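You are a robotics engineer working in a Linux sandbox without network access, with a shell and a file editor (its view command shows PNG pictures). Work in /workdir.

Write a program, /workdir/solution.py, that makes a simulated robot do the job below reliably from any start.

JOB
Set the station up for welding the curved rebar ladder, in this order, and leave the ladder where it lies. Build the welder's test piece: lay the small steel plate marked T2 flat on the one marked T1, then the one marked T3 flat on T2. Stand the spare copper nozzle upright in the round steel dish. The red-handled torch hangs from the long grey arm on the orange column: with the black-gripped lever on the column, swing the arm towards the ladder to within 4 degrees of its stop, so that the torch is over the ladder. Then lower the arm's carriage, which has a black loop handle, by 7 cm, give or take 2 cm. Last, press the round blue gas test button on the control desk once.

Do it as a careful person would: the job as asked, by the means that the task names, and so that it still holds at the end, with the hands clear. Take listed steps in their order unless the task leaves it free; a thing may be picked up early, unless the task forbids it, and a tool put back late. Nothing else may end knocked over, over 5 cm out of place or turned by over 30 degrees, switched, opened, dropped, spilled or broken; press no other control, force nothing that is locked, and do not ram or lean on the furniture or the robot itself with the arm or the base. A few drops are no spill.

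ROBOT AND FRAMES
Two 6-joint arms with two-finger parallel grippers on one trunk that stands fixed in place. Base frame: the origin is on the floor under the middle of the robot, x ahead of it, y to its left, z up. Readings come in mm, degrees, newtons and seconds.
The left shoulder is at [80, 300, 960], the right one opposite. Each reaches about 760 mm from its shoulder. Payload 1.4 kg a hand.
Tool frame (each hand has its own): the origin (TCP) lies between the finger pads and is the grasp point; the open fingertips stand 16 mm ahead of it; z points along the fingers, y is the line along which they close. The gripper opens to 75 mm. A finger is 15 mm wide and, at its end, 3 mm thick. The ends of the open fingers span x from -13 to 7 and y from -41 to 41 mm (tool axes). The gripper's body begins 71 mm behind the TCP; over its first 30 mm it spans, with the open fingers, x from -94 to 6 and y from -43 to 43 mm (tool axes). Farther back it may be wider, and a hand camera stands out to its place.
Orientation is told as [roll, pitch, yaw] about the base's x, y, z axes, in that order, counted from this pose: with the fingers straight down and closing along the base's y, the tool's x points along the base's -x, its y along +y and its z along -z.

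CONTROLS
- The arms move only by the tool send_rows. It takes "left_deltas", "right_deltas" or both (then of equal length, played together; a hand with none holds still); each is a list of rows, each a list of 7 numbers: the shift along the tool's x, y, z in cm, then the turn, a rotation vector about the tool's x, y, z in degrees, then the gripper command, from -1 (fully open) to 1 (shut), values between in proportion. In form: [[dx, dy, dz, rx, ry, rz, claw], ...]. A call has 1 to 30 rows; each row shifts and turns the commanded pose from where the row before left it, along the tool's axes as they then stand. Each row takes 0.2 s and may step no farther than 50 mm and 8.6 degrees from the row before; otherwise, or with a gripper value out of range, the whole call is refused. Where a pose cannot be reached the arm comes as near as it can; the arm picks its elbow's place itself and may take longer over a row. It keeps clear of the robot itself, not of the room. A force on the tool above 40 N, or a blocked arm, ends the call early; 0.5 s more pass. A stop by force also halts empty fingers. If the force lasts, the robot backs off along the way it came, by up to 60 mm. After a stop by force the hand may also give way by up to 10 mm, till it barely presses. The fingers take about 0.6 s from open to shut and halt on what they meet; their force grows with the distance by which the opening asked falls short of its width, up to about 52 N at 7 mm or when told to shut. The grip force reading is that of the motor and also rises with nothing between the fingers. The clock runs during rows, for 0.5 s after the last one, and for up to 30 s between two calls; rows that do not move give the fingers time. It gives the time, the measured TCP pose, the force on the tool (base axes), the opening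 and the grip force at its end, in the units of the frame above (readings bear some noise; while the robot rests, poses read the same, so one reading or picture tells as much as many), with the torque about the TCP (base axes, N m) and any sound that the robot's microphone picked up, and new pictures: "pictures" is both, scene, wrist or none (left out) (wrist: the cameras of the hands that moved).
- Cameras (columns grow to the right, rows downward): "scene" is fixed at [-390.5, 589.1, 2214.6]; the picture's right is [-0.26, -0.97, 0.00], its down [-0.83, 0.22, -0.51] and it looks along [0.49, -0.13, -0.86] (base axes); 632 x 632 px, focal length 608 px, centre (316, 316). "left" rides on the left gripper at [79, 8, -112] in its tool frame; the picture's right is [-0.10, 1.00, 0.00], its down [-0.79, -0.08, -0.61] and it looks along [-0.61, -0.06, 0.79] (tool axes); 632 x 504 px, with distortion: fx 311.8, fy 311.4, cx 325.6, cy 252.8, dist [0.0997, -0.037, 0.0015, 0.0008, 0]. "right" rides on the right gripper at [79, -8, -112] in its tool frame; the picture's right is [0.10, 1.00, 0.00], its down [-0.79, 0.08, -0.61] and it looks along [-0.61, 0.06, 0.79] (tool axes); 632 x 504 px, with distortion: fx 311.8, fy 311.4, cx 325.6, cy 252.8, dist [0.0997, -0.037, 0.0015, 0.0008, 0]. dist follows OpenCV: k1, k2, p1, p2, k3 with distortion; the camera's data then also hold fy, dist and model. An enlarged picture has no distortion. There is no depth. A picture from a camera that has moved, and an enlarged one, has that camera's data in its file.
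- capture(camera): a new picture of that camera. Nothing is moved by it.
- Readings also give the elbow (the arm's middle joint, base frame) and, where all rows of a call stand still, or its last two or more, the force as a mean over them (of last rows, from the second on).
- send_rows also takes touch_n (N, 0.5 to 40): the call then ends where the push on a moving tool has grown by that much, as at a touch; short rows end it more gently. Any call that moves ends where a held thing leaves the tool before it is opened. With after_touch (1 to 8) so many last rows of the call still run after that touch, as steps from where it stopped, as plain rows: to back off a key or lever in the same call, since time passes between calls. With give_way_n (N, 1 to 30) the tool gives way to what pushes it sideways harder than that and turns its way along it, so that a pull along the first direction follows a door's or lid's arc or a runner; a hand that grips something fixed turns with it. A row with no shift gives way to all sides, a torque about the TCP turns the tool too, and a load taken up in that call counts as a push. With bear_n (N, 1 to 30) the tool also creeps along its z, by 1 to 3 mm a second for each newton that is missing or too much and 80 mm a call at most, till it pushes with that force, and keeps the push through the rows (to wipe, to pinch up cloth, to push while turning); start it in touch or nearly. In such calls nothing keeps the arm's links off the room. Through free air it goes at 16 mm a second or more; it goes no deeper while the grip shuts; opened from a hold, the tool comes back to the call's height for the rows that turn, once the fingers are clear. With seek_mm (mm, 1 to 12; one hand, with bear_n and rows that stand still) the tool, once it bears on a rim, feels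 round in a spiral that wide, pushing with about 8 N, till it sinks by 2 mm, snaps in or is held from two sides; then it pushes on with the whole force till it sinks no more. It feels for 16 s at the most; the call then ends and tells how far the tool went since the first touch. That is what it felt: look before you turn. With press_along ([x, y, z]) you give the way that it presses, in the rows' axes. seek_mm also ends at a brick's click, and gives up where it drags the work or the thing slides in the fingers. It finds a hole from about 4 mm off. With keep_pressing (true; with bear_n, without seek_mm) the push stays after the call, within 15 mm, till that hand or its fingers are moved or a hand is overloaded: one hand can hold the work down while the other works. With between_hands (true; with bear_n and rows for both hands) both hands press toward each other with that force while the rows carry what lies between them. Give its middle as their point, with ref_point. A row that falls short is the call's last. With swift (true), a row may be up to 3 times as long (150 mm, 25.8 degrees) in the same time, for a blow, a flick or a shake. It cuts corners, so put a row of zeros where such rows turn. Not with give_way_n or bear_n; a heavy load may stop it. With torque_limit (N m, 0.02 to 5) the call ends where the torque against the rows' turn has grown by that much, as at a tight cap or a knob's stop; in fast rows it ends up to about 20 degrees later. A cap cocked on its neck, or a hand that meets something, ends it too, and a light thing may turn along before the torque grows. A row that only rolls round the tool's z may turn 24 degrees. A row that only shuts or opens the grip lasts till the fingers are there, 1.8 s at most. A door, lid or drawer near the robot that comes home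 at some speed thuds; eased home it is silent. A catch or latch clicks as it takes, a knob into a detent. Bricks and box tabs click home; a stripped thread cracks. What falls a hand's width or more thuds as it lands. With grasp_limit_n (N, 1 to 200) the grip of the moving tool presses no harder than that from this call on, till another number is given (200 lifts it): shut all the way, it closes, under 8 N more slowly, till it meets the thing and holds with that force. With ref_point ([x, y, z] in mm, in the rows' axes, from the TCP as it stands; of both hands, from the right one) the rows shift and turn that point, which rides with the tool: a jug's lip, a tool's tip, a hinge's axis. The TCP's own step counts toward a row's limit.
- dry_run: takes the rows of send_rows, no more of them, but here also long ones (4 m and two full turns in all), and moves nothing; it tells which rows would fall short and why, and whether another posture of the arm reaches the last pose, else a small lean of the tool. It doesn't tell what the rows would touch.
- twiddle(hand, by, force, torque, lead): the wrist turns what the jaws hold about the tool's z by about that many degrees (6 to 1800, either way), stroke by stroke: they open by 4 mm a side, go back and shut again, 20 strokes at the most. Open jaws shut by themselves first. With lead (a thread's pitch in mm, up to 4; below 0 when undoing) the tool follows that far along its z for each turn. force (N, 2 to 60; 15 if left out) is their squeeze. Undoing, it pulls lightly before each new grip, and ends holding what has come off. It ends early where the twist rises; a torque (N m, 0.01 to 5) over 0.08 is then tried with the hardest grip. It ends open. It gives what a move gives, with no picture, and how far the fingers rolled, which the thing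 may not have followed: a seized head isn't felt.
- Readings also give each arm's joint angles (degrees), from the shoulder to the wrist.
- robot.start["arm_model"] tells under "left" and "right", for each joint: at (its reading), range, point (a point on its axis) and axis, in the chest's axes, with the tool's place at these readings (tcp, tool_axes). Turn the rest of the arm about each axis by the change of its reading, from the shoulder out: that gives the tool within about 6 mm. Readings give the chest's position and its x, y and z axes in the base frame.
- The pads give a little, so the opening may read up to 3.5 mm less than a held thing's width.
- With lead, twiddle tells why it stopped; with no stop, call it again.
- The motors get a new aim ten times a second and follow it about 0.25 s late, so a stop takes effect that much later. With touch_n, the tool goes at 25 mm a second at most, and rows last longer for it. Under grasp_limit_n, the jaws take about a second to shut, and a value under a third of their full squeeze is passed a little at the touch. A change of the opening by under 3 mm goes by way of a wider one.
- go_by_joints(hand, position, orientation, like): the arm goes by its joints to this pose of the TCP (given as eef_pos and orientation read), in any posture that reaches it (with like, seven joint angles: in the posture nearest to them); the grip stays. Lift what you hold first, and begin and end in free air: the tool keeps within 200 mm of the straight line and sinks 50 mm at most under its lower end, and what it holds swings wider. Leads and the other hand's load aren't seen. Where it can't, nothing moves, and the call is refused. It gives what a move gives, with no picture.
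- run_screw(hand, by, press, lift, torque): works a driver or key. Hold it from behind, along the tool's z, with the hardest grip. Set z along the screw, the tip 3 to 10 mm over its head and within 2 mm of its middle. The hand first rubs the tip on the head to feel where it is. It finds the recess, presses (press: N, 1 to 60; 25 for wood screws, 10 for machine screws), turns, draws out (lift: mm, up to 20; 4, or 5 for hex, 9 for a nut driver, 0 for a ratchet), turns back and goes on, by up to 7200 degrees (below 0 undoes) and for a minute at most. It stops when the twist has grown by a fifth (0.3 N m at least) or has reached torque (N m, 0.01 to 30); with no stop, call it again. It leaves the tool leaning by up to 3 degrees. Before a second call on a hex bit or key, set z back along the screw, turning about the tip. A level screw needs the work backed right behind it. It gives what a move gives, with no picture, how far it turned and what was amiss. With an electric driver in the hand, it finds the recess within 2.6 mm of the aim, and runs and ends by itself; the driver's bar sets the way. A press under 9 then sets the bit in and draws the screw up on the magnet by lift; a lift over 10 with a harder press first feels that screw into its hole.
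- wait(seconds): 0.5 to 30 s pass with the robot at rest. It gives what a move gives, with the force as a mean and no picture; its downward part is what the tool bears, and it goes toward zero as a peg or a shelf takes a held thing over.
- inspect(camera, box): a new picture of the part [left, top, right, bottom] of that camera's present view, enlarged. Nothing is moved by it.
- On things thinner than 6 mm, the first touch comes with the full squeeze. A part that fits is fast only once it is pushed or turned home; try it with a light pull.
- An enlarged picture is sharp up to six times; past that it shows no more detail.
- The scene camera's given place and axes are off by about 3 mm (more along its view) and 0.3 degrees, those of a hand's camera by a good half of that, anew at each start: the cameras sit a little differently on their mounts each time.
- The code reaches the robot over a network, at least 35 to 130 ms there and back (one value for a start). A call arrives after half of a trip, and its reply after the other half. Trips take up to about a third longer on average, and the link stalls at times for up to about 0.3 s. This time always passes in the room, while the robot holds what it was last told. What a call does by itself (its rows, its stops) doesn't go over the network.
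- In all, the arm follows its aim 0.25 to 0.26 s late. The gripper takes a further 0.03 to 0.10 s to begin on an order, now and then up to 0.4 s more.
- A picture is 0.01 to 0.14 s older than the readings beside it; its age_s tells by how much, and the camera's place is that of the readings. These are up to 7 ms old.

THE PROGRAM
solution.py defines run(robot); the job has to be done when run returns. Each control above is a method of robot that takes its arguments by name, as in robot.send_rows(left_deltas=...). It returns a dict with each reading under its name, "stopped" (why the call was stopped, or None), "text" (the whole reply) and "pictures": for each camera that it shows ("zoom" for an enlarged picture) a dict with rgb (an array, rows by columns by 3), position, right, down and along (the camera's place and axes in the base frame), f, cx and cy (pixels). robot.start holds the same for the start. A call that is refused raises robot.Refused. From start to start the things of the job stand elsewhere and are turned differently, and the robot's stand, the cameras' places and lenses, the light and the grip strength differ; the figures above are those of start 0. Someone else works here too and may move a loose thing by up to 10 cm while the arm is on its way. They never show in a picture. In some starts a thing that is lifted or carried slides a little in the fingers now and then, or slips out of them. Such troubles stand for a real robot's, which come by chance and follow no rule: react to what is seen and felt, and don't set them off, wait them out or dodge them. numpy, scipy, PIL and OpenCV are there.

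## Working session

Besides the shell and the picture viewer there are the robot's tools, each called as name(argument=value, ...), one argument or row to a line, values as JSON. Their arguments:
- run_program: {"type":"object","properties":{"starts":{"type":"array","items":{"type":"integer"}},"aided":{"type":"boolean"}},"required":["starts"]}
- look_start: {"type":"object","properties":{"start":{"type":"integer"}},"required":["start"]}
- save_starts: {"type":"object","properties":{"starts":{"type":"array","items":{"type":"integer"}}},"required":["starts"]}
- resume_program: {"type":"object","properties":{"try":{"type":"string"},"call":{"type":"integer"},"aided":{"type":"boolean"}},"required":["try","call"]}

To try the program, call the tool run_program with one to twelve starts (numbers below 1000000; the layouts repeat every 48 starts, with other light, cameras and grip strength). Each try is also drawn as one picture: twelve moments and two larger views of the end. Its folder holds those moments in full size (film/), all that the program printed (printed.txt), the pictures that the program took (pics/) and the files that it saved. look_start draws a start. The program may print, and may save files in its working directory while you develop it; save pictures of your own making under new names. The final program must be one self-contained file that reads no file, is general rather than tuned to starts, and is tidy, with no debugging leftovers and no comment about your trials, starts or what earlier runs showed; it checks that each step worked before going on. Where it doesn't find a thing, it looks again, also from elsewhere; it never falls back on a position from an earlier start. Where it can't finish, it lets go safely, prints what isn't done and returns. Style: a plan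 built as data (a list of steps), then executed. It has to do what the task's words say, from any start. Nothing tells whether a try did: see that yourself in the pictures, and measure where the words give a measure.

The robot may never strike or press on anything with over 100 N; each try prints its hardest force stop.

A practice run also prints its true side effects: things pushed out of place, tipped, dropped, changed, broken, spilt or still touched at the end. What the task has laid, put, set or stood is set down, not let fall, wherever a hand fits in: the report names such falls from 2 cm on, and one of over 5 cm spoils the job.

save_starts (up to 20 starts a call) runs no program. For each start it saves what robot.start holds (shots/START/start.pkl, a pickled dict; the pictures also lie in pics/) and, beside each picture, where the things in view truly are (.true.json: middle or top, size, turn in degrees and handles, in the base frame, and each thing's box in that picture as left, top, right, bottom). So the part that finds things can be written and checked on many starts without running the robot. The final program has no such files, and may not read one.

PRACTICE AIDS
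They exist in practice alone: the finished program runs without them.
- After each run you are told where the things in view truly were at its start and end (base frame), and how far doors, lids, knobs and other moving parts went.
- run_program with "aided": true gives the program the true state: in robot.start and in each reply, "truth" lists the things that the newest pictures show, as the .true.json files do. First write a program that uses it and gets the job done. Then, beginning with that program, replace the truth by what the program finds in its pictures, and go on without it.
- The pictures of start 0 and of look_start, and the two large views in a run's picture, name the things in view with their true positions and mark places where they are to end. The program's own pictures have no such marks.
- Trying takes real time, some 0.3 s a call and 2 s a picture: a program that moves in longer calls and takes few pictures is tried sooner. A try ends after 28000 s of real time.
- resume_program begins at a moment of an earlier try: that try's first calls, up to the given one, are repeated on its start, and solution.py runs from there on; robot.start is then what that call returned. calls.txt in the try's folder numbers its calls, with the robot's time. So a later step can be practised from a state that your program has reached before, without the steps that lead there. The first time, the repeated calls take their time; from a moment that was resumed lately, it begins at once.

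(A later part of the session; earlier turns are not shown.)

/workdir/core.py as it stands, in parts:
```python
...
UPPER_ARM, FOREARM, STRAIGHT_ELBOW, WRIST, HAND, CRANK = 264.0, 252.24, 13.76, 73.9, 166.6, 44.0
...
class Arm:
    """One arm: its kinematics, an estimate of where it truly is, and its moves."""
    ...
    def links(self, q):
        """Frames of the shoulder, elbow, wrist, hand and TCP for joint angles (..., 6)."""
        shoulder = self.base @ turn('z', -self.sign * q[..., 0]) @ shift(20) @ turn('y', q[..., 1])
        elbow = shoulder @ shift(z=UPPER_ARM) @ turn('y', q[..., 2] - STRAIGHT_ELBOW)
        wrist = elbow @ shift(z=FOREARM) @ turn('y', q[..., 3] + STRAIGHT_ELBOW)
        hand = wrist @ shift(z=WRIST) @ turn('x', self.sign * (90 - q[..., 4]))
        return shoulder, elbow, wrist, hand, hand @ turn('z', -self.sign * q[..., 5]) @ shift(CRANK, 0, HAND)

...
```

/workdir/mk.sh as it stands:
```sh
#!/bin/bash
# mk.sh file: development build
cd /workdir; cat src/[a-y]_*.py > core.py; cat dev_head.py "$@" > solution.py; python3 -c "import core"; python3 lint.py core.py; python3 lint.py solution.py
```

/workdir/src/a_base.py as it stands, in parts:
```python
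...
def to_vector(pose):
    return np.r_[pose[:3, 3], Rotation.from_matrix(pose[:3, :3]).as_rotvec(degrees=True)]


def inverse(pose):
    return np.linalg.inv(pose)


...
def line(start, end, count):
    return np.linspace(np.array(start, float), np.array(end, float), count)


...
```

```bash
cd /workdir; cat src/h_handling.py src/i_controls.py src/j_plan.py
```

```text
# ---------------------------------------------------------------- picking and placing

def refit(view, name, pose):
    """A resting thing's pose fitted anew to a close view, or None if it does not lie about there."""
    free = ON_TABLE if name in PLATES else SLIDING if pose[2, 2] > 0.7 else MOTIONS[1:4]
    fit = fit_outline(view, log_grey(view), outline_for(name, pose), pose, free, (9, 7, 6, 6) if name == 'dish' else (7, 4, 2, 1.2))
    return fit.pose if fit.support > 0.45 and fit.shown > 0.25 and apart(fit.pose, pose) < 14 else None


def pick(cell, name, move):
    """Close the hand on the thing and lift it."""
    arm = move.arm
    arm.set_opening(move.opening)
    cell.go(arm, arm.joints_for(hovering(name, cell.places[name] @ move.tool, False)))
    arm.settle(3)
    pose = refit(cell.view(arm), name, cell.places[name])
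    cell.unseen.add(name)
    if pose is None:
        raise Trouble(f'{name} is no longer where it was')
    tool = pose @ move.tool
    if name in PLATES:
        arm.glide(shift(z=13) @ tool)
        arm.settle(0.8 if move.opening > PLATE[0] else 1.5)
    arm.glide(tool, pace=8)
    arm.settle(1.5)
    miss = to_vector(inverse(arm.true_pose()) @ tool) * (1, 0, 1, 0, 1, 0)
    cell.handled.add(name)
    arm.set_opening(0)
    width = 2 * NOZZLE_RADIUS if name == 'nozzle' else PLATE[int(move.opening < PLATE[0])]
    if not width - 7 < arm.opening < width + 4:
        raise Trouble(f'the fingers did not get {name}')
    cell.load = Load(arm, name, from_vector(miss) @ inverse(move.tool), move.opening)
    arm.glide(shift(z=10) @ tool, hovering(name, tool, True), pace=8)
    arm.settle(4)
    check_hold(cell, arm.view())


def check_hold(cell, view):
    """See how the load sits in the fingers; between the pads it can only slide and pivot."""
    arm, name, held, _ = cell.load
    if arm.opening < 10:
        raise Trouble(f'{name} has slipped out of the fingers')
    free = MOTIONS[[0, 2, 4]] @ np.kron(np.eye(2), held[:3, :3])
    outline = nozzle_outline if name == 'nozzle' else plate_outline
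    fit = fit_outline(view, log_grey(view), outline, arm.true_pose() @ held, free, (7, 4, 2, 1.2))
    seen = inverse(arm.true_pose()) @ fit.pose
    slid = to_vector(inverse(held) @ seen)
    if fit.support > 0.6 and (length(slid[:3]) > 5 or length(slid[3:]) > (7 if name in PLATES else 3)):
        cell.load = cell.load._replace(held=seen)


def carry(cell, goal):
    """Bring the load to hover over its goal; returns the view from there."""
    arm, name, held, _ = cell.load
    cell.go(arm, arm.joints_for(hovering(name, goal @ inverse(held), True)))
    arm.settle(3)
    view = cell.view(arm)
    check_hold(cell, view)
    view.valid = arm.free_pixels(view, arm.opening, cell.load_points(arm))
    return view


def set_down(cell, goal):
    """Lower the load until it rests, let go and draw back."""
    arm, name, held, opening = cell.load
    tool = goal @ inverse(held)
    arm.glide(shift(z=10) @ tool, pace=8)
    arm.settle(1.5)
    for depth in range(4, 30, 4):
        arm.glide(shift(z=-depth) @ tool, pace=4)
        if arm.true_pose()[2, 3] > tool[2, 3] - depth + 4:
            break
    arm.relax()
    cell.places[name], cell.load = goal, None
    arm.set_opening(opening)
    arm.glide(hovering(name, tool, False), pace=8)


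def deliver(cell, base):
    """Set the load down on the base, wherever that is seen to be."""
    for _ in range(4):
        goal = best_goal(cell, *goals_on(cell, base))
        view = carry(cell, goal)
        seen = refit(view, base, cell.places[base])
        if seen is not None:
            cell.places[base] = seen
            goal = best_goal(cell, *goals_on(cell, base))
            off = to_vector(inverse(goal) @ cell.load.arm.true_pose() @ cell.load.held)
            if length(off[:2]) < 25 and length(off[3:]) < 25:
                return set_down(cell, goal)
        elif not cell.take_note([base], (view, place_of(cell.places[base]), 130)):
            break
    cell.unseen.add(base)
    raise Trouble(f'{base} is no longer where it was')


def put_aside(cell):
    """Set the load down on the nearest free spot."""
    arm, name, held, _ = cell.load
    pose, spots = arm.true_pose() @ held, free_spots(cell, name)
    spots = spots[np.argsort(apart(spots, pose))[:60:2]]
    turns = np.arange(-180, 180, 15)
    goals = (spots[:, None] @ turn('z', yaw_of(pose) + turns)).reshape(-1, 4, 4)
    goal = best_goal(cell, goals, apart(goals, pose) / 10 + np.tile(abs(turns), len(spots)) / 10)
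    carry(cell, goal)
    set_down(cell, goal)


def put_on(cell, name, base):
    """Make one move that brings the thing onto the base, or nearer to it, and look at the outcome."""
    arm = None
    if not cell.rests_on(name, base):
        for thing in (base, name):
            if thing not in cell.places or thing in cell.unseen:
                cell.find(thing)
        below = cell.under(base, cell.places[base])
        move = plan_move(cell, name, base)
        if move and move.spot is None:
            cell.find(base, move.arm)
        cell.find(name, move and move.arm)
        move = plan_move(cell, name, base)
        if move is None:
            raise Trouble(f'{name} is out of reach')
        if cell.under(base, cell.places[base]) != below:
            raise Trouble(f'{base} has come off')
        arm = move.arm
        if not arm.calibrated:
            cell.find(name, arm)
        cell.make_room_for(arm)
        pick(cell, name, move)
        if move.spot is None:
            deliver(cell, base)
        else:
            carry(cell, move.spot)
            set_down(cell, move.spot)
            return
    cell.find(name, arm)


def is_on(cell, name, base):
    return name not in cell.unseen and cell.rests_on(name, base)


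# ---------------------------------------------------------------- the lever, the carriage and the button

BAR_APPROACH, SWING_LEEWAY = 55.0, 3.0
SHUT_TIP = shift(1, 0, 16)


def lever_frame(station, boom):
    """The middle of the lever's grip, x along it."""
    return boom_frame(station, boom.swing, LEVER_Z) @ flat(0, -np.mean(LEVER_GRIP), 0, -90)


def handle_frame(station, boom):
    """The middle of the loop handle's bar, x along it."""
    return boom_frame(station, boom.swing, boom.handle_z) @ shift(y=-HANDLE_OUT)


def dark_bar(view, frames, half, radius):
    """For each frame: how clearly a dark bar lies along its x, from 0 to 1."""
    axis = apply(frames, line((-half, 0, 0), (half, 0, 0), 9))
    aside = np.cross(frames[:, None, :3, 0], axis - view.eye)
    aside /= length(aside)[..., None]
    image = np.log(balanced(view).max(2) + 0.1)
    left, inner_left, inner_right, right = (view.sample(image, axis + aside * radius * part)
                                            for part in (-1.45, -0.6, 0.6, 1.45))
    contrast = sum(np.tanh(step / 0.5) for step in (left - inner_left, right - inner_right)) / 2
    return (contrast * view.sees(axis) * (inner_left + inner_right < 2 * np.log(0.6))).mean(-1)


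def peak_of(values, scores):
    """The value in the middle of the scores' peak, or None if there is no clear one."""
    best = scores.argmax()
    parts, _ = ndimage.label(scores > 0.8 * scores[best])
    if scores[best] < 0.5 or parts.max() > 1:
        return None
    return np.average(values, weights=parts * (scores - 0.8 * scores[best]))


def read_swing(station, view):
    swings = np.arange(SWING_RANGE[0] - 6, SWING_RANGE[1] + 6, 0.25)
    return peak_of(swings, dark_bar(view, lever_frame(station, Boom(swings, 0)), 36, LEVER_RADIUS))


def read_handle(station, view, swing):
    heights = np.arange(HANDLE_RANGE[0] - 20, HANDLE_RANGE[1] + 20)
    return peak_of(heights, dark_bar(view, handle_frame(station, Boom(swing, heights)), 50, HANDLE_RADIUS))


def plan_bar_grip(cell, arm, name, frame_at, booms):
    """The best grip (tool in the bar's frame) for taking a bar through these states."""
    spin, tilt, flip, along = grid(range(0, 360, 15), range(-75, 76, 15), (0, 180), (-25, 0, 25))
    grips = shift(along) @ turn('x', spin) @ turn('y', tilt) @ turn('z', flip) @ shift(z=4)
    frames = np.array([frame_at(cell.station, boom) for boom in booms])
    slack = arm.slack(arm.joints_for(frames[:, None] @ grips)).min(0)
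    keep = slack > 2
    if not keep.any():
        raise Trouble(f'the {name} is out of reach')
    grips, clear = grips[keep], 40
    for frame, boom in ((frames[0], booms[0]), (frames[-1], booms[-1])):
        around = cell.surroundings(arm, alone=True, boom=boom)
        q = arm.joints_for(frame @ grips @ shift(z=[0, -25, -BAR_APPROACH])[:, None])
        clear = np.minimum(clear, around.clearance(q, FULL_OPENING, touching=[name]).min(0))
    pull = place_of(inverse(frames[0]) @ frames[1])
    by_friction = 1 - abs(grips[:, :3, 1] @ pull) / length(pull)
    cost = 10 * by_friction + abs(tilt[keep]) / 6 + abs(along[keep]) / 8 - clear - np.minimum(slack[keep], 12)
    if clear.max() < 8:
        raise Trouble(f'there is no room for the hand at the {name}')
    return grips[np.where(clear >= 8, cost, np.inf).argmin()]


def first_reading(read, views, what):
    for view in views:
        value = read(view)
        if value is not None:
            return value
    raise Trouble(f'{what} is nowhere to be seen')


def arm_for_controls(cell):
    """The arm on the column's side, with open fingers and freshly located on the desk."""
    arm = cell.arm_near(place_of(cell.station))
    arm.set_opening(FULL_OPENING)
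    for point in apply(cell.station, DESK_TILES[::-1]):
        for _ in cell.views_of(arm, point, 15, 200):
            if arm.calibrated:
                break
    return arm


def see_boom(cell, arm):
    """The torch arm's swing and height as the hand's camera sees them."""
    station = cell.station
    lever = place_of(lever_frame(station, cell.boom or Boom(np.mean(SWING_RANGE), 0)))
    swing = first_reading(lambda view: read_swing(station, view), cell.views_of(arm, lever, 15, 180), 'the lever')
    handle = place_of(handle_frame(station, Boom(swing, np.mean(HANDLE_RANGE))))
    height = first_reading(lambda view: read_handle(station, view, swing), cell.views_of(arm, handle, 85, 180), 'the handle')
    return Boom(swing, height)


def grip_bar(cell, arm, name, frame_at, booms, radius):
    """Close the hand on a bar that is to go through these states; returns the tool in the bar's frame."""
    grip = plan_bar_grip(cell, arm, name, frame_at, booms)
    tool = frame_at(cell.station, booms[0]) @ grip
    cell.go(arm, arm.joints_for(tool @ shift(z=-BAR_APPROACH)))
    arm.settle(4)
    arm.glide(tool)
    arm.settle(3)
    arm.set_opening(0)
    if abs(arm.opening - 2 * radius) > 7:
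        raise Trouble(f'the fingers did not get the {name}')
    arm.relax()
    return grip


def leave_bar(arm):
    arm.relax()
    arm.set_opening(FULL_OPENING)
    arm.glide(arm.true_pose() @ shift(z=-BAR_APPROACH))


def swing_boom(cell):
    """Lead the lever until it rests lightly against its stop."""
    arm, station = arm_for_controls(cell), cell.station
    start = cell.boom = see_boom(cell, arm)
    booms = [start._replace(swing=swing) for swing in np.linspace(start.swing, -8, 5)]
    grip = grip_bar(cell, arm, 'lever', lever_frame, booms, LEVER_RADIUS)
    cell.boom, aim, felt = None, start.swing, [start.swing] * 2
    while felt[-1] > SWING_LEEWAY or felt[-3 % len(felt)] - felt[-1] > 0.7 or felt[-1] - aim < 6:
        if felt[-1] - aim > 16:
            raise Trouble('the lever does not give way')
        aim -= 3 if felt[-1] > 6 else 1.5
        arm.glide(lever_frame(station, start._replace(swing=aim)) @ grip, pace=6)
        x, y, _ = place_of(inverse(boom_frame(station, 0)) @ arm.true_pose() @ inverse(grip))
        felt.append(np.degrees(np.arctan2(x, -y)))
    cell.boom = start._replace(swing=0.0)
    leave_bar(arm)
    seen = see_boom(cell, arm)
    cell.boom = seen._replace(swing=max((seen.swing + felt[-1]) / 2, 0))
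    cell.handle_start = cell.handle_start or seen.handle_z


def is_swung(cell):
    return cell.handle_start is not None and cell.boom is not None and cell.boom.swing < SWING_LEEWAY


def lower_carriage(cell, drop):
    """Pull the carriage by its handle until it has come down by `drop`."""
    arm, station, start = cell.arm_near(place_of(cell.station)), cell.station, cell.boom
    if cell.handle_unseen:
        start = cell.boom = start._replace(handle_z=see_boom(cell, arm).handle_z)
    way = cell.handle_start - drop - start.handle_z
    booms = [start._replace(handle_z=start.handle_z + part) for part in np.linspace(0, way + 40 * np.sign(way), 5)]
    grip = grip_bar(cell, arm, 'handle', handle_frame, booms, HANDLE_RADIUS)
    top, aim, gone, cell.handle_unseen = arm.true_pose()[2, 3], 0, 0, True
    while (way - gone) * np.sign(way) > 0:
        if abs(aim - gone) > 150:
            raise Trouble('the carriage does not give way')
        aim += np.sign(way) * (15 if abs(way - gone) > 25 else 8)
        arm.glide(handle_frame(station, start._replace(handle_z=start.handle_z + aim)) @ grip, pace=6)
        gone = arm.true_pose()[2, 3] - top
        cell.boom = start._replace(handle_z=start.handle_z + gone)
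    leave_bar(arm)
    cell.boom = start._replace(handle_z=(cell.boom.handle_z + see_boom(cell, arm).handle_z) / 2)
    cell.handle_unseen = False


def is_lowered(cell, drop):
    return is_swung(cell) and not cell.handle_unseen and abs(cell.handle_start - drop - cell.boom.handle_z) < 12


def find_button(view, near):
    """The middle of the round blue button's top, if the view shows one near this place."""
    points = patch_of_table(near, 50, BUTTON_Z - 4, 1)
    parts, count = ndimage.label(view.sample(colour_maps(view)['blue'], points) > 0.4)
    for part in range(1, count + 1):
        blob = points[parts == part]
        middle = blob.mean(0)
        if 350 < len(blob) < 1300 and length(blob - middle).max() < 25 and length(middle - near) < 30:
            return np.r_[middle[:2], BUTTON_Z]
    return None


def press_button(cell):
    """Push the button down with shut fingers until it clicks, and let it rise."""
    near = apply(cell.station, [GAS_BUTTON])[0]
    arm = cell.arm_near(near)
    top = first_reading(lambda view: find_button(view, near), cell.views_of(arm, near, 10, 90), 'the blue button')
    arm.set_opening(0)
    tools, yaws, leans, _ = pointing_at(arm, top, (0, 10, 20, 30, 40), [0])
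    tools = tools @ inverse(SHUT_TIP)
    q = arm.joints_for(tools)
    clear = cell.surroundings(arm).clearance(q)
    tool = tools[np.argmax(np.minimum(clear, 12) * 3 + np.minimum(arm.slack(q), 15) - leans / 4 - abs(yaws) / 20)]
    cell.go(arm, arm.joints_for(shift(z=40) @ tool))
    arm.glide(shift(z=15) @ tool)
    arm.settle(1.5)
    for depth in range(-6, 40, 3):
        arm.glide(shift(z=-depth) @ tool, pace=3)
        if arm.clicked:
            cell.pressed = True
            arm.glide(shift(z=-depth - 7) @ tool, pace=3)
        if cell.pressed or arm.true_pose()[2, 3] > tool[2, 3] - depth + 25:
            break
    arm.glide(shift(z=50) @ tool)


def is_pressed(cell):
    return cell.pressed


# ---------------------------------------------------------------- the job

Step = namedtuple('Step', 'words act holds arguments')
PLAN = [
    Step('lay plate T2 on T1', put_on, is_on, ('T2', 'T1')),
    Step('lay plate T3 on T2', put_on, is_on, ('T3', 'T2')),
    Step('stand the nozzle in the dish', put_on, is_on, ('nozzle', 'dish')),
    Step('swing the torch arm to its stop', swing_boom, is_swung, ()),
    Step('lower the carriage', lower_carriage, is_lowered, (70,)),
    Step('press the gas test button', press_button, is_pressed, ()),
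]
ATTEMPTS = 8


def draw_back(cell, arm):
    """Open the hand and take it out the way it came in, and upwards where there is room."""
    arm.relax()
    arm.set_opening(max(arm.opening + 20, 60))
    back = arm.true_pose() @ shift(z=-BAR_APPROACH)
    ends = shift(z=[50, 25, 0]) @ back
    clear = cell.surroundings(arm).clearance(arm.joints_for(ends))
    if clear.max() > 0:
        arm.glide(back, ends[np.minimum(clear, 25).argmax()])


def recover(cell):
    """Set down what is still held and bring the hands into free air."""
    if cell.load and cell.load.arm.opening > 10:
        put_aside(cell)
    if cell.load:
        arm, name, held, _ = cell.load
        x, y, _ = place_of(arm.true_pose() @ held)
        cell.places[name], cell.load = flat(x, y, TABLE_Z), None
    for arm in cell.arms:
        if arm not in cell.parked:
            draw_back(cell, arm)


def open_steps(cell):
    return [step for step in PLAN if not step.holds(cell, *step.arguments)]


def execute(cell):
    """Work at the first step that does not hold until all hold or one has had its attempts."""
    attempts, troubled = dict.fromkeys(PLAN, 0), False
    while open_steps(cell) and attempts[open_steps(cell)[0]] < ATTEMPTS:
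        step = open_steps(cell)[0]
        attempts[step] += 1
        try:
            if troubled:
                recover(cell)
            step.act(cell, *step.arguments)
            troubled = False
        except (Trouble, cell.robot.Refused) as trouble:
            print(f'{step.words}: {trouble}')
            troubled = True
    if troubled:
        recover(cell)


def run(robot):
    cell = Cell(robot)
    try:
        cell.find_station()
        cell.survey()
        execute(cell)
        for arm in cell.arms:
            cell.park(arm)
    except (Trouble, robot.Refused) as trouble:
        print(trouble)
    for step in open_steps(cell):
        print('not done:', step.words)
```

```bash
cd /workdir; cat dev_head.py dev_trace.py lg.sh sg.sh ed.py; cp solution.py fallback_solution.py
cat > e6.py <<'EOF'
def run(robot):
    import numpy as np
    def show(tag, r):
        print(tag, np.round(r['right_eef_pos'],1), np.round(r['right_orientation'],1), np.round(r['right_joint angles'],1), r['stopped'], '|', r['text'][:260].replace('\n',' / '))
    show('start', robot.start)
    # tool -x is base +x
    r = robot.send_rows(right_deltas=[[-4,0,0,0,0,0,-1]]*7); show('out 280', r)
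    r = robot.send_rows(right_deltas=[[-2,0,0,0,0,0,-1]]*8); show('out 440', r)
    r = robot.send_rows(right_deltas=[[2,0,0,0,0,0,-1]]*8); show('back to 280', r)
    r = robot.send_rows(right_deltas=[[-2,0,0,0,0,0,-1]]*8); show('out 440', r)
    try:
        r = robot.go_by_joints(hand='right', position=list(r['right_eef_pos']), orientation=list(r['right_orientation']), like=list(r['right_joint angles'])); show('gbj', r)
    except robot.Refused as e:
        print('refused', e)
    r = robot.send_rows(right_deltas=[[2,0,0,0,0,0,-1]]*8); show('back 160', r)
    try:
        r = robot.go_by_joints(hand='right', position=list(r['right_eef_pos']), orientation=list(r['right_orientation']), like=list(r['right_joint angles'])); show('gbj', r)
        r = robot.go_by_joints(hand='right', position=list(r['right_eef_pos']), orientation=list(r['right_orientation']), like=list(r['right_joint angles'])); show('gbj', r)
    except robot.Refused as e:
        print('refused', e)
    r = robot.send_rows(right_deltas=[[0,0,0,0,0,0,-1]]*2); show('still', r)
    r = robot.send_rows(right_deltas=[[2,0,0,0,0,0,-1]]*5); show('back 100', r)
    print(r['text'])
    print(robot.dry_run(right_deltas=[[-2,0,0,0,0,0,-1]]*25)['text'])
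EOF
cp e6.py solution.py
```

```text
import sys, os, pickle, time
sys.path.insert(0, '/workdir')
from core import *
import core
from devlog import Log
import dev_trace
"""Wraps functions of core so that a try leaves a trace and its views."""
import core, pickle, time, functools, traceback, os, cv2
import numpy as np
from devlog import Log
def brief(x):
    if isinstance(x, core.Arm): return x.side
    if isinstance(x, core.View): return f'view{getattr(x,"no","")}'
    if isinstance(x, (core.Cell, core.Surface)): return ''
    if isinstance(x, core.Move): return f'Move({x.cost:.0f} {x.arm.side} open={x.opening} lean={np.degrees(np.arccos(-x.tool[2,2])):.0f} at={core.place_of(x.tool@core.FINGERTIP).round().tolist()} spot={brief(x.spot)})'
    if isinstance(x, core.Fit): return f'Fit({brief(x.pose)} sup={x.support:.2f} shown={x.shown:.2f})'
    if isinstance(x, np.ndarray):
        if x.shape == (4, 4):
            tilt = np.degrees(np.arccos(np.clip(x[2, 2], -1, 1)))
            return '<%.1f %.1f %.1f y%.0f t%.1f>' % (*x[:3, 3], core.yaw_of(x), tilt)
        return str(x.round(1).tolist()).replace(' ', '') if x.size < 8 else f'arr{x.shape}'
    if isinstance(x, (list, tuple, set)): return '[' + ' '.join(brief(y) for y in list(x)[:8]) + ']'
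    if isinstance(x, float): return f'{x:.2f}'
    if callable(x): return getattr(x, '__name__', 'f')
    return str(x)
def attach(robot, names):
    robot = Log(robot); depth = [0]; os.makedirs('views', exist_ok=True); robot.views = []
    def wrap(owner, name):
        fn = getattr(owner, name, None)
        if fn is None: return
        @functools.wraps(fn)
        def w(*a, **k):
            head = ' ' * depth[0] + f"{name}({' '.join(brief(x) for x in a)} {' '.join(f'{p}={brief(v)}' for p, v in k.items())})"
            n, t = robot.n, time.process_time(); big = name in BIG
            if big: robot.say(head + ' {')
            depth[0] += 1
            try: r = fn(*a, **k)
            except Exception as e:
                robot.say(head, 'RAISED', repr(e)); raise
            finally: depth[0] -= 1
            if isinstance(r, core.View) and not hasattr(r, 'no'):
                r.no = robot.n; robot.views.append((r, robot.last.get('truth')))
            extra = ''
            if name == 'settle': extra = brief(core.to_vector(core.inverse(a[0].aimed_pose()) @ a[0].true_pose())) + f' calls={robot.n - n}'
            if name == 'glide': extra = 'off' + brief(core.place_of(a[0].true_pose()) - core.place_of(a[0].aimed_pose()))
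            if name == 'take_note': extra = ' '.join(f'{k}{brief(a[0].places[k])}' for k in r)
            dt = time.process_time() - t
            robot.say((' ' * depth[0] + '} ' + name) if big else head, '->', brief(r), extra, f'[{dt:.0f}s]' if dt > 2 else '')
            return r
        setattr(owner, name, w)
    for n in names:
        o, _, f = n.rpartition('.')
        wrap(getattr(core, o) if o else core, f)
    core.PLAN[:] = [s._replace(act=getattr(core, s.act.__name__)) for s in core.PLAN]
    robot.joints = []; send = core.Arm.send
    def send2(arm, aims, pace, rest=0):
        try: send(arm, aims, pace, rest)
        finally: robot.joints.append((robot.n, arm.side, arm.led.copy(), arm.aim.copy(), arm.joints.copy(), arm.opening, arm.grip, len(aims), pace))
    core.Arm.send = send2
    fo = core.fit_outline
    def fit_outline(view, image, outline, pose, free, spans):
        r = fo(view, image, outline, pose, free, spans)
        if len(spans) >= 4: robot.say(' ' * depth[0], 'fit', brief(view), brief(pose), '->', brief(r), 'moved', brief(core.to_vector(core.inverse(pose) @ r.pose))); view.fits = getattr(view, 'fits', []) + [(np.array(outline(r.pose, view)), pose, r.pose)]
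        return r
    core.fit_outline = fit_outline
    return robot
BIG = {'put_on', 'deliver', 'put_aside', 'see_boom', 'grip_bar', 'pick', 'carry', 'set_down', 'find', 'survey', 'drag', 'swing_boom', 'lower_carriage', 'press_button', 'stack', 'stand_nozzle', 'recover', 'work_bar', 'right_nozzle'}
NAMES = list(BIG - {'find', 'survey'}) + ['Cell.find', 'Cell.survey', 'Cell.take_note', 'Cell.enlarged', 'Cell.park', 'Cell.view', 'Arm.view', 'Arm.settle', 'Arm.glide', 'Surface.locate', 'plan_move', 'best_goal', 'check_hold', 'read_swing', 'read_handle', 'find_button', 'plan_drag']
def dump(robot, cell=None):
    pickle.dump(robot.joints, open('joints.pkl', 'wb'))
    for v, truth in robot.views:
        ok, png = cv2.imencode('.png', v.rgb); d = dict(v.__dict__); d['rgb'] = png; d['valid'] = np.packbits(v.valid); d['truth'] = truth
        pickle.dump(d, open(f'views/{v.no}.pkl', 'wb'))
def load(path):
    d = pickle.load(open(path, 'rb')); v = core.View.__new__(core.View); d['rgb'] = cv2.imdecode(d['rgb'], 1)
    d['valid'] = np.unpackbits(d['valid'])[:d['rgb'].shape[0] * d['rgb'].shape[1]].reshape(d['rgb'].shape[:2]); v.__dict__.update(d); return v
#!/bin/bash
# lg.sh run [from-pattern]: compact log
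sed -e 's/ *\(left\|right\) joints allow.*\]//' -e 's/ stop=None//' $1/log.txt | grep -v 'inspect {\|enlarged(\|capture {\|-> \[\]  *$' | cut -c1-${2:-230}
#!/bin/bash
./lg.sh $1 ${2:-190} | grep -v "park(\|view(\|locate(.*True\|^#\|glide(.*None\|settle(.*None\|check_hold(.*None\|{$\|^ *} .* -> None"
def edit(p, *pairs):
    s=open(p).read()
    for a,b in pairs:
        assert s.count(a)==1,(p,a,s.count(a))
        s=s.replace(a,b)
    open(p,'w').write(s)
def between(p, a, b, new):
    s=open(p).read(); i=s.index(a); j=s.index(b, i) if b else len(s)
    open(p,'w').write(s[:i]+new+s[j:])
```

run_program(
  starts=[0],
)

```text
start 0: the program ran to its end; ended at 14 s after 11 calls; force stops 0; side effects: none; picture: runs/019_start0/film.png
truly, at the start (base frame, mm): steel test coupon middle [463.0, 116.0, 905.0], turned -26.0 degrees; steel test coupon middle [580.0, 129.0, 905.0], turned 60.0 degrees; steel test coupon middle [546.0, -11.0, 905.0], turned 93.0 degrees; copper gas nozzle middle [608.0, -378.0, 936.0], turned -23.0 degrees; steel parts dish middle [386.0, -221.0, 921.0], turned -178.0 degrees; torch swing lever middle [273.0, 952.0, 1192.0], turned to 25.0 degrees (shut 0.0, open 32.0); torch lift carriage middle [279.0, 909.0, 1257.0], slid to 90.0 (shut -8.0, open 100.0); gas test button middle [18.0, 725.0, 930.0], slid to -0.0 (shut 0.0, open 5.0); curved rebar ladder middle [1295.0, -295.0, 913.0], turned 180.0 degrees; wire brush middle [605.0, 460.0, 920.0], turned -87.0 degrees; spanner middle [665.0, 390.0, 904.0], turned -96.0 degrees
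truly, at the end (base frame, mm): steel test coupon middle [463.0, 116.0, 905.0], turned -26.0 degrees; steel test coupon middle [580.0, 129.0, 905.0], turned 60.0 degrees; steel test coupon middle [546.0, -11.0, 905.0], turned 93.0 degrees; copper gas nozzle middle [608.0, -378.0, 936.0], turned -23.0 degrees; steel parts dish middle [386.0, -221.0, 921.0], turned -178.0 degrees; torch swing lever middle [273.0, 952.0, 1192.0], turned to 25.0 degrees (shut 0.0, open 32.0); torch lift carriage middle [279.0, 909.0, 1257.0], slid to 90.0 (shut -8.0, open 100.0); gas test button middle [18.0, 725.0, 930.0], slid to -0.0 (shut 0.0, open 5.0); curved rebar ladder middle [1295.0, -295.0, 913.0], turned 180.0 degrees; wire brush middle [605.0, 460.0, 920.0], turned -87.0 degrees; spanner middle [665.0, 390.0, 904.0], turned -96.0 degrees
truly, parts that move: torch swing lever turns from 0 (shut) to 32 (open) degrees: 25 at the start, 25 to 25 on the way, 25 at the end; torch lift carriage slides from -8 (shut) to 100 (open) mm: 90 at the start, 90 to 90 on the way, 90 at the end; gas test button slides from 0 (shut) to 5 (open) mm: -0 at the start, -0 to -0 on the way, -0 at the end
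os: [305.7, 302.6, 1033.5] / left_orientation: [0.4, -0.2, 0.0] / left_contact_force: [-0.9, 0.1, 0.0] / left_ft_torque: [0.01, 0.0, 0.01] / left_grip_width: 75.3 / left_grasp_force: 0.1 / left_joint angles: [-0.3, 4.7, 0.0, 87.4, 87.7, 90.4, -0.3] / le
gbj [ 147.3 -466.2 1029.2] [-1.9 -1.5 -0.3] [-51.7 -14.1   0.  105.4  86.3  90.  -51.3] None | time: 11.1 / left_eef_pos: [305.7, 302.6, 1033.5] / left_orientation: [0.4, -0.2, 0.0] / left_contact_force: [0.6, 0.1, 0.5] / left_ft_torque: [0.01, 0.0, 0.04] / left_grip_width: 75.3 / left_grasp_force: 0.0 / left_joint angles: [-0.3, 4.7, 0.0, 87.4, 87.7, 90.4, -0.3] / lef
still [ 147.3 -466.2 1029.2] [-1.9 -1.5 -0.3] [-51.7 -14.1   0.  105.4  86.3  90.  -51.3] None | time: 12.1 / left_eef_pos: [305.7, 302.6, 1033.5] / left_orientation: [0.4, -0.2, 0.0] / left_contact_force: [0.0, 0.4, -0.4] / left_mean force: [-0.08, -0.03, -0.07] / left_ft_torque: [-0.01, -0.01, 0.01] / left_grip_width: 75.3 / left_grasp_force: 0.1 / left_joint angles: [
back 100 [  77.7 -469.1 1025.7] [-2.4 -1.3 -0.3] [-70.3 -21.3   0.  111.1  87.4  89.6 -70. ] None | time: 13.5 / left_eef_pos: [305.7, 302.6, 1033.5] / left_orientation: [0.4, -0.2, 0.0] / left_contact_force: [0.4, -0.2, -0.3] / left_ft_torque: [0.05, -0.02, 0.01] / left_grip_width: 75.3 / left_grasp_force: 0.1 / left_joint angles: [-0.3, 4.7, 0.0, 87.4, 87.7, 90.4, -0.3]
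time: 13.5
left_eef_pos: [305.7, 302.6, 1033.5]
left_orientation: [0.4, -0.2, 0.0]
left_contact_force: [0.4, -0.2, -0.3]
left_ft_torque: [0.05, -0.02, 0.01]
left_grip_width: 75.3
left_grasp_force: 0.1
left_joint angles: [-0.3, 4.7, 0.0, 87.4, 87.7, 90.4, -0.3]
left_elbow: [100.6, 300.4, 1222.3]
right_eef_pos: [77.7, -469.1, 1025.7]
right_orientation: [-2.4, -1.3, -0.3]
right_contact_force: [2.8, -1.5, 1.8]
right_ft_torque: [-0.05, 0.03, -0.03]
right_grip_width: 75.2
right_grasp_force: 0.0
right_joint angles: [-70.3, -21.3, 0.0, 111.1, 87.4, 89.6, -70.0]
right_elbow: [32.7, -228.9, 1205.3]
right hand out of reach, approached as far as the arm can: row 4 (row 4: joint 4 at its end (1 is at the shoulder); short by 10.0 mm and 0.0 degrees)
right joints allow a turn about the tool's z of: [170.0, 0.0]
chest position: [0.1, 0.1, 960.0]
chest axes: [[1.0, 0.0, 0.0], [0.0, 1.0, 0.0], [0.0, 0.0, 1.0]]
right hand would fall short: row 13, 14, 15, 16, 17, 18, 19, 20, 21, 22, 23, 24, 25 (row 13: joint 4 at its end (1 is at the shoulder); short by 7.0 mm and 0.0 degrees; no clear posture reaches the last pose from here)
```

```bash
cd /workdir; cp fallback_solution.py solution.py; cut -c1-110 runs/019_start0/printed.txt | head -12; cat devlog.py
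```

```text
start [ 237.8 -463.7 1034.8] [-0.8 -0.3 -0.2] [-36.2   1.3   0.   90.7  87.3  90.5 -36. ] None | time: 0.0 / l
out 280 [ 296.4 -466.3 1032.1] [-1.3 -1.3 -0.3] [-30.5  11.4   0.   79.9  86.9  90.5 -30.1] None | time: 1.0 /
out 440 [ 307.6 -466.8 1030.8] [-1.4 -1.5 -0.2] [-29.6  13.4   0.   77.7  86.9  90.5 -29.4] None | time: 1.8 /
back to 280 [ 148.2 -466.1 1030.8] [-1.4 -0.5 -0.2] [-51.1 -13.1   0.  104.5  87.3  90.5 -50.9] None | time: 4
out 440 [ 307.2 -463.7 1031.5] [-1.4 -1.6 -0.3] [-29.1  13.    0.   78.1  86.9  90.4 -28.8] None | time: 6.2 /
gbj [ 308.  -464.5 1031.8] [-1.5 -1.9 -0.3] [-29.3  13.    0.   78.   86.7  90.4 -28.9] None | time: 7.1 / lef
back 160 [ 147.5 -466.2 1029.4] [-1.9 -1.5 -0.2] [-51.7 -14.1   0.  105.4  86.3  90.  -51.4] None | time: 9.4 
gbj [ 147.2 -466.4 1029.2] [-1.9 -1.5 -0.4] [-51.7 -14.1   0.  105.4  86.2  90.1 -51.3] None | time: 10.2 / le
gbj [ 147.3 -466.2 1029.2] [-1.9 -1.5 -0.3] [-51.7 -14.1   0.  105.4  86.3  90.  -51.3] None | time: 11.1 / le
still [ 147.3 -466.2 1029.2] [-1.9 -1.5 -0.3] [-51.7 -14.1   0.  105.4  86.3  90.  -51.3] None | time: 12.1 / 
back 100 [  77.7 -469.1 1025.7] [-2.4 -1.3 -0.3] [-70.3 -21.3   0.  111.1  87.4  89.6 -70. ] None | time: 13.5
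time: 13.5
import pickle, time
import numpy as np
class Log:
    """Robot proxy that writes each call's outcome to log.txt."""
    def __init__(self, robot):
        self._r = robot; self.start = robot.start; self.Refused = robot.Refused; self.n = 0
        self.f = open('log.txt', 'w'); self.last = robot.start
    def say(self, *a):
        print(*a, file=self.f, flush=True)
    def __getattr__(self, name):
        fn = getattr(self._r, name)
        def call(**k):
            r = fn(**k); self.n += 1
            if 'left_eef_pos' in r: self.last = r
            if name == 'send_rows':
                h = 'left' if 'left_deltas' in k else 'right'
                rows = k[h + '_deltas']
                extra = {a: b for a, b in k.items() if 'deltas' not in a}
                notes = [l for l in r['text'].split('\n') if not l.startswith(('left_', 'right_', 'chest', 'time'))]
                self.say(f"#{self.n} t={r.get('time')} {h} rows={len(rows)} pos={r[h+'_eef_pos']} F={r[h+'_contact_force']} w={r[h+'_grip_width']} g={r[h+'_grasp_force']} stop={r['stopped']} {extra or ''} {' | '.join(notes)[:400]}")
            else:
                self.say(f'#{self.n} {name} {k}')
            return r
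        return call
```

```bash
cd /workdir; cat runs/019_start0/calls.txt | cut -c1-200; grep -h "out of reach\|short" runs/*/log.txt | cut -c1-330 | tail -20
```

```text
1 1.0 s send_rows
2 1.8 s send_rows
3 4.0 s send_rows
4 6.2 s send_rows
5 7.1 s go_by_joints
6 9.4 s send_rows
7 10.2 s go_by_joints
8 11.1 s go_by_joints
9 12.1 s send_rows
10 13.5 s send_rows
11 13.6 s dry_run
 find( T1 ) RAISED Trouble('the right arm fell short of its aim')
put_on( T2 T1 ) RAISED Trouble('the right arm fell short of its aim')
 find( T1 ) RAISED Trouble('the left arm fell short of its aim')
put_on( T2 T1 ) RAISED Trouble('the left arm fell short of its aim')
 find( T1 ) RAISED Trouble('the left arm fell short of its aim')
put_on( T2 T1 ) RAISED Trouble('the left arm fell short of its aim')
put_on( nozzle dish ) RAISED Trouble('nozzle is out of reach')
put_on( nozzle dish ) RAISED Trouble('nozzle is out of reach')
put_on( nozzle dish ) RAISED Trouble('nozzle is out of reach')
put_on( nozzle dish ) RAISED Trouble('nozzle is out of reach')
put_on( nozzle dish ) RAISED Trouble('nozzle is out of reach')
put_on( nozzle dish ) RAISED Trouble('nozzle is out of reach')
put_on( nozzle dish ) RAISED Trouble('nozzle is out of reach')
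```

```bash
cd /workdir; sed -i "s#r\['text'\]\[:260\].replace('\\\\n',' / '))#r['time'], [l for l in r['text'].split(chr(10)) if not l.startswith(('left_','right_','chest','time'))], r['right_contact_force'])#" e6.py; sed -i '/print(r\[.text.\])/d' e6.py; grep -n show e6.py | head -2; cp e6.py solution.py
```

```text
3:    def show(tag, r):
5:    show('start', robot.start)
```

run_program(
  starts=[0],
)

```text
start 0: the program ran to its end; ended at 14 s after 11 calls; force stops 0; side effects: none; picture: runs/020_start0/film.png
truly, at the start (base frame, mm): steel test coupon middle [463.0, 116.0, 905.0], turned -26.0 degrees; steel test coupon middle [580.0, 129.0, 905.0], turned 60.0 degrees; steel test coupon middle [546.0, -11.0, 905.0], turned 93.0 degrees; copper gas nozzle middle [608.0, -378.0, 936.0], turned -23.0 degrees; steel parts dish middle [386.0, -221.0, 921.0], turned -178.0 degrees; torch swing lever middle [273.0, 952.0, 1192.0], turned to 25.0 degrees (shut 0.0, open 32.0); torch lift carriage middle [279.0, 909.0, 1257.0], slid to 90.0 (shut -8.0, open 100.0); gas test button middle [18.0, 725.0, 930.0], slid to -0.0 (shut 0.0, open 5.0); curved rebar ladder middle [1295.0, -295.0, 913.0], turned 180.0 degrees; wire brush middle [605.0, 460.0, 920.0], turned -87.0 degrees; spanner middle [665.0, 390.0, 904.0], turned -96.0 degrees
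truly, at the end (base frame, mm): steel test coupon middle [463.0, 116.0, 905.0], turned -26.0 degrees; steel test coupon middle [580.0, 129.0, 905.0], turned 60.0 degrees; steel test coupon middle [546.0, -11.0, 905.0], turned 93.0 degrees; copper gas nozzle middle [608.0, -378.0, 936.0], turned -23.0 degrees; steel parts dish middle [386.0, -221.0, 921.0], turned -178.0 degrees; torch swing lever middle [273.0, 952.0, 1192.0], turned to 25.0 degrees (shut 0.0, open 32.0); torch lift carriage middle [279.0, 909.0, 1257.0], slid to 90.0 (shut -8.0, open 100.0); gas test button middle [18.0, 725.0, 930.0], slid to -0.0 (shut 0.0, open 5.0); curved rebar ladder middle [1295.0, -295.0, 913.0], turned 180.0 degrees; wire brush middle [605.0, 460.0, 920.0], turned -87.0 degrees; spanner middle [665.0, 390.0, 904.0], turned -96.0 degrees
truly, parts that move: torch swing lever turns from 0 (shut) to 32 (open) degrees: 25 at the start, 25 to 25 on the way, 25 at the end; torch lift carriage slides from -8 (shut) to 100 (open) mm: 90 at the start, 90 to 90 on the way, 90 at the end; gas test button slides from 0 (shut) to 5 (open) mm: -0 at the start, -0 to -0 on the way, -0 at the end
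start [ 237.8 -463.7 1034.8] [-0.8 -0.3 -0.2] [-36.2   1.3   0.   90.7  87.3  90.5 -36. ] None | 0.0 [] [-0.2, -0.8, 0.1]
out 280 [ 296.4 -466.3 1032.1] [-1.3 -1.3 -0.3] [-30.5  11.4   0.   79.9  86.9  90.5 -30.1] None | 1.0 ['right hand out of reach, approached as far as the arm can: row 2 (row 2: joint 4 at its end (1 is at the shoulder); short by 20.0 mm and 0.0 degrees)', "right joints allow a turn about the tool's z of: [160.0, -90.0]"] [-4.9, 1.5, -4.1]
out 440 [ 307.6 -466.8 1030.8] [-1.4 -1.5 -0.2] [-29.6  13.4   0.   77.7  86.9  90.5 -29.4] None | 1.8 ['right hand out of reach, approached as far as the arm can: row 1 (row 1: joint 4 at its end (1 is at the shoulder); short by 10.0 mm and 0.0 degrees)', "right joints allow a turn about the tool's z of: [150.0, -90.0]"] [-6.0, 2.2, -4.2]
back to 280 [ 148.2 -466.1 1030.8] [-1.4 -0.5 -0.2] [-51.1 -13.1   0.  104.5  87.3  90.5 -50.9] None | 4.0 ["right joints allow a turn about the tool's z of: [140.0, -20.0]"] [3.2, -0.9, 2.9]
out 440 [ 307.2 -463.7 1031.5] [-1.4 -1.6 -0.3] [-29.1  13.    0.   78.1  86.9  90.4 -28.8] None | 6.2 ["right joints allow a turn about the tool's z of: [0.0, -90.0]"] [-5.5, 1.9, -4.4]
gbj [ 308.  -464.5 1031.8] [-1.5 -1.9 -0.3] [-29.3  13.    0.   78.   86.7  90.4 -28.9] None | 7.1 [] [-0.2, -0.2, 0.8]
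back 160 [ 147.5 -466.2 1029.4] [-1.9 -1.5 -0.2] [-51.7 -14.1   0.  105.4  86.3  90.  -51.4] None | 9.4 ["right joints allow a turn about the tool's z of: [160.0, -30.0]"] [3.7, 0.3, 1.7]
gbj [ 147.2 -466.4 1029.2] [-1.9 -1.5 -0.4] [-51.7 -14.1   0.  105.4  86.2  90.1 -51.3] None | 10.2 [] [-0.9, 1.6, -1.5]
gbj [ 147.3 -466.2 1029.2] [-1.9 -1.5 -0.3] [-51.7 -14.1   0.  105.4  86.3  90.  -51.3] None | 11.1 [] [-0.6, 0.9, 0.8]
still [ 147.3 -466.2 1029.2] [-1.9 -1.5 -0.3] [-51.7 -14.1   0.  105.4  86.3  90.  -51.3] None | 12.1 ["right joints allow a turn about the tool's z of: [160.0, -40.0]"] [0.1, 0.2, 0.4]
back 100 [  77.7 -469.1 1025.7] [-2.4 -1.3 -0.3] [-70.3 -21.3   0.  111.1  87.4  89.6 -70. ] None | 13.5 ['right hand out of reach, approached as far as the arm can: row 4 (row 4: joint 4 at its end (1 is at the shoulder); short by 10.0 mm and 0.0 degrees)', "right joints allow a turn about the tool's z of: [170.0, 0.0]"] [2.8, -1.5, 1.8]
right hand would fall short: row 13, 14, 15, 16, 17, 18, 19, 20, 21, 22, 23, 24, 25 (row 13: joint 4 at its end (1 is at the shoulder); short by 7.0 mm and 0.0 degrees; no clear posture reaches the last pose from here)
```

```bash
cd /workdir; cp fallback_solution.py solution.py; cat runs/020_start0/printed.txt | cut -c1-500
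```

```text
start [ 237.8 -463.7 1034.8] [-0.8 -0.3 -0.2] [-36.2   1.3   0.   90.7  87.3  90.5 -36. ] None | 0.0 [] [-0.2, -0.8, 0.1]
out 280 [ 296.4 -466.3 1032.1] [-1.3 -1.3 -0.3] [-30.5  11.4   0.   79.9  86.9  90.5 -30.1] None | 1.0 ['right hand out of reach, approached as far as the arm can: row 2 (row 2: joint 4 at its end (1 is at the shoulder); short by 20.0 mm and 0.0 degrees)', "right joints allow a turn about the tool's z of: [160.0, -90.0]"] [-4.9, 1.5, -4.1]
out 440 [ 307.6 -466.8 1030.8] [-1.4 -1.5 -0.2] [-29.6  13.4   0.   77.7  86.9  90.5 -29.4] None | 1.8 ['right hand out of reach, approached as far as the arm can: row 1 (row 1: joint 4 at its end (1 is at the shoulder); short by 10.0 mm and 0.0 degrees)', "right joints allow a turn about the tool's z of: [150.0, -90.0]"] [-6.0, 2.2, -4.2]
back to 280 [ 148.2 -466.1 1030.8] [-1.4 -0.5 -0.2] [-51.1 -13.1   0.  104.5  87.3  90.5 -50.9] None | 4.0 ["right joints allow a turn about the tool's z of: [140.0, -20.0]"] [3.2, -0.9, 2.9]
out 440 [ 307.2 -463.7 1031.5] [-1.4 -1.6 -0.3] [-29.1  13.    0.   78.1  86.9  90.4 -28.8] None | 6.2 ["right joints allow a turn about the tool's z of: [0.0, -90.0]"] [-5.5, 1.9, -4.4]
gbj [ 308.  -464.5 1031.8] [-1.5 -1.9 -0.3] [-29.3  13.    0.   78.   86.7  90.4 -28.9] None | 7.1 [] [-0.2, -0.2, 0.8]
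back 160 [ 147.5 -466.2 1029.4] [-1.9 -1.5 -0.2] [-51.7 -14.1   0.  105.4  86.3  90.  -51.4] None | 9.4 ["right joints allow a turn about the tool's z of: [160.0, -30.0]"] [3.7, 0.3, 1.7]
gbj [ 147.2 -466.4 1029.2] [-1.9 -1.5 -0.4] [-51.7 -14.1   0.  105.4  86.2  90.1 -51.3] None | 10.2 [] [-0.9, 1.6, -1.5]
gbj [ 147.3 -466.2 1029.2] [-1.9 -1.5 -0.3] [-51.7 -14.1   0.  105.4  86.3  90.  -51.3] None | 11.1 [] [-0.6, 0.9, 0.8]
still [ 147.3 -466.2 1029.2] [-1.9 -1.5 -0.3] [-51.7 -14.1   0.  105.4  86.3  90.  -51.3] None | 12.1 ["right joints allow a turn about the tool's z of: [160.0, -40.0]"] [0.1, 0.2, 0.4]
back 100 [  77.7 -469.1 1025.7] [-2.4 -1.3 -0.3] [-70.3 -21.3   0.  111.1  87.4  89.6 -70. ] None | 13.5 ['right hand out of reach, approached as far as the arm can: row 4 (row 4: joint 4 at its end (1 is at the shoulder); short by 10.0 mm and 0.0 degrees)', "right joints allow a turn about the tool's z of: [170.0, 0.0]"] [2.8, -1.5, 1.8]
right hand would fall short: row 13, 14, 15, 16, 17, 18, 19, 20, 21, 22, 23, 24, 25 (row 13: joint 4 at its end (1 is at the shoulder); short by 7.0 mm and 0.0 degrees; no clear posture reaches the last pose from here)
```

```bash
cd /workdir; cat > e6.py <<'EOF'
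def run(robot):
    def notes(r): return [l[:200] for l in r['text'].split(chr(10)) if not l.startswith(('left_','right_','chest','time')) and 'joints allow' not in l]
    for side in ('right', 'left'):
        arm = Arm(robot, side)
        print(side, 'fk vs read', to_vector(inverse(arm.links(arm.joints)[-1]) @ arm.read_pose).round(2))
        def probe(tag):
            for base in ((-10, 60, 0, 40, 90, 0), (20, 75, 0, 40, 70, 30)):
              out = []
              for bend in (14, 12, 10, 8, 6, 4.3, 3, 2, 1):
                q = np.array(base, float); q[2] = STRAIGHT_ELBOW + bend
                poses = np.r_[[arm.command], arm.links(line(arm.led, q, 21)[1:])[-1]]
                steps = np.array([to_vector(s) for s in inverse(poses[:-1]) @ poses[1:]])
                r = robot.dry_run(**{side + '_deltas': np.c_[steps[:, :3] / 10, steps[:, 3:], np.full(20, -1)].tolist()})
                out.append((bend, 'short' in r['text']))
                if 'short' in r['text']: last = r['text'][:200]
              print(tag, out, r['text'][:200])
        probe('raw')
        r = robot.go_by_joints(hand=side, position=list(robot.start[side + '_eef_pos']), orientation=list(robot.start[side + '_orientation']), like=list(robot.start[side + '_joint angles']))
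        print(r[side + '_eef_pos'], robot.start[side + '_eef_pos'], notes(r))
        probe('synced')
EOF
./mk.sh e6.py
```

```text
(no output)
```

run_program(
  starts=[7],
)

```text
start 7: the program ran to its end; ended at 6 s after 74 calls; force stops 0; side effects: none; picture: runs/021_start7/film.png
truly, at the start (base frame, mm): steel test coupon middle [563.0, 137.0, 905.0], turned -162.0 degrees; steel test coupon middle [492.0, -71.0, 905.0], turned -40.0 degrees; steel test coupon middle [507.0, -192.0, 905.0], turned -166.0 degrees; copper gas nozzle middle [603.0, -472.0, 936.0], turned 61.0 degrees; steel parts dish middle [746.0, -453.0, 921.0], turned 140.0 degrees; torch swing lever middle [423.0, 902.0, 1192.0], turned to 25.0 degrees (shut 0.0, open 32.0); torch lift carriage middle [429.0, 859.0, 1257.0], slid to 90.0 (shut -8.0, open 100.0); gas test button middle [168.0, 675.0, 930.0], slid to -0.0 (shut 0.0, open 5.0); curved rebar ladder middle [1445.0, -345.0, 913.0], turned 180.0 degrees; ribbed cross bar middle [745.0, -187.0, 904.0], turned -88.0 degrees; wire brush middle [755.0, 410.0, 920.0], turned -87.0 degrees; weld button middle [260.0, 675.0, 930.0], slid to -0.0 (shut 0.0, open 5.0); ribbed cross bar middle [775.0, -175.0, 904.0], turned -89.0 degrees; spanner middle [815.0, 340.0, 904.0], turned -96.0 degrees; ribbed cross bar middle [805.0, -163.0, 904.0], turned -91.0 degrees
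truly, at the end (base frame, mm): steel test coupon middle [563.0, 137.0, 905.0], turned -162.0 degrees; steel test coupon middle [492.0, -71.0, 905.0], turned -40.0 degrees; steel test coupon middle [507.0, -192.0, 905.0], turned -166.0 degrees; copper gas nozzle middle [603.0, -472.0, 936.0], turned 61.0 degrees; steel parts dish middle [746.0, -453.0, 921.0], turned 140.0 degrees; torch swing lever middle [423.0, 902.0, 1192.0], turned to 25.0 degrees (shut 0.0, open 32.0); torch lift carriage middle [429.0, 859.0, 1257.0], slid to 90.0 (shut -8.0, open 100.0); gas test button middle [168.0, 675.0, 930.0], slid to -0.0 (shut 0.0, open 5.0); curved rebar ladder middle [1445.0, -345.0, 913.0], turned 180.0 degrees; ribbed cross bar middle [745.0, -187.0, 904.0], turned -88.0 degrees; wire brush middle [755.0, 410.0, 920.0], turned -87.0 degrees; weld button middle [260.0, 675.0, 930.0], slid to -0.0 (shut 0.0, open 5.0); ribbed cross bar middle [775.0, -175.0, 904.0], turned -89.0 degrees; spanner middle [815.0, 340.0, 904.0], turned -96.0 degrees; ribbed cross bar middle [805.0, -163.0, 904.0], turned -91.0 degrees
truly, parts that move: torch swing lever turns from 0 (shut) to 32 (open) degrees: 25 at the start, 25 to 25 on the way, 25 at the end; torch lift carriage slides from -8 (shut) to 100 (open) mm: 90 at the start, 90 to 90 on the way, 90 at the end; gas test button slides from 0 (shut) to 5 (open) mm: -0 at the start, -0 to -0 on the way, -0 at the end; weld button slides from 0 (shut) to 5 (open) mm: -0 at the start, -0 to -0 on the way, -0 at the end
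right fk vs read [-0.39 -0.3  -0.19  0.   -0.1  -0.  ]
raw [(14, False), (12, False), (10, False), (8, False), (6, False), (4.3, False), (3, False), (2, False), (1, False)] every row is in reach
raw [(14, False), (12, False), (10, False), (8, False), (6, False), (4.3, False), (3, False), (2, False), (1, False)] every row is in reach
[396.4, -297.5, 884.3] [396.4, -297.7, 884.3] []
synced [(14, False), (12, False), (10, False), (8, False), (6, False), (4.3, False), (3, False), (2, False), (1, False)] every row is in reach
synced [(14, False), (12, False), (10, False), (8, False), (6, False), (4.3, False), (3, False), (2, False), (1, False)] every row is in reach
left fk vs read [-0.33  0.03  0.19 -0.   -0.   -0.  ]
raw [(14, False), (12, False), (10, False), (8, False), (6, False), (4.3, False), (3, False), (2, False), (1, False)] every row is in reach
raw [(14, False), (12, False), (10, False), (8, False), (6, False), (4.3, False), (3, False), (2, False), (1, False)] every row is in reach
[393.9, 302.9, 886.3] [393.9, 302.7, 886.3] []
synced [(14, False), (12, False), (10, False), (8, False), (6, False), (4.3, False), (3, False), (2, False), (1, False)] every row is in reach
synced [(14, False), (12, False), (10, False), (8, False), (6, False), (4.3, False), (3, False), (2, False), (1, False)] every row is in reach
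```

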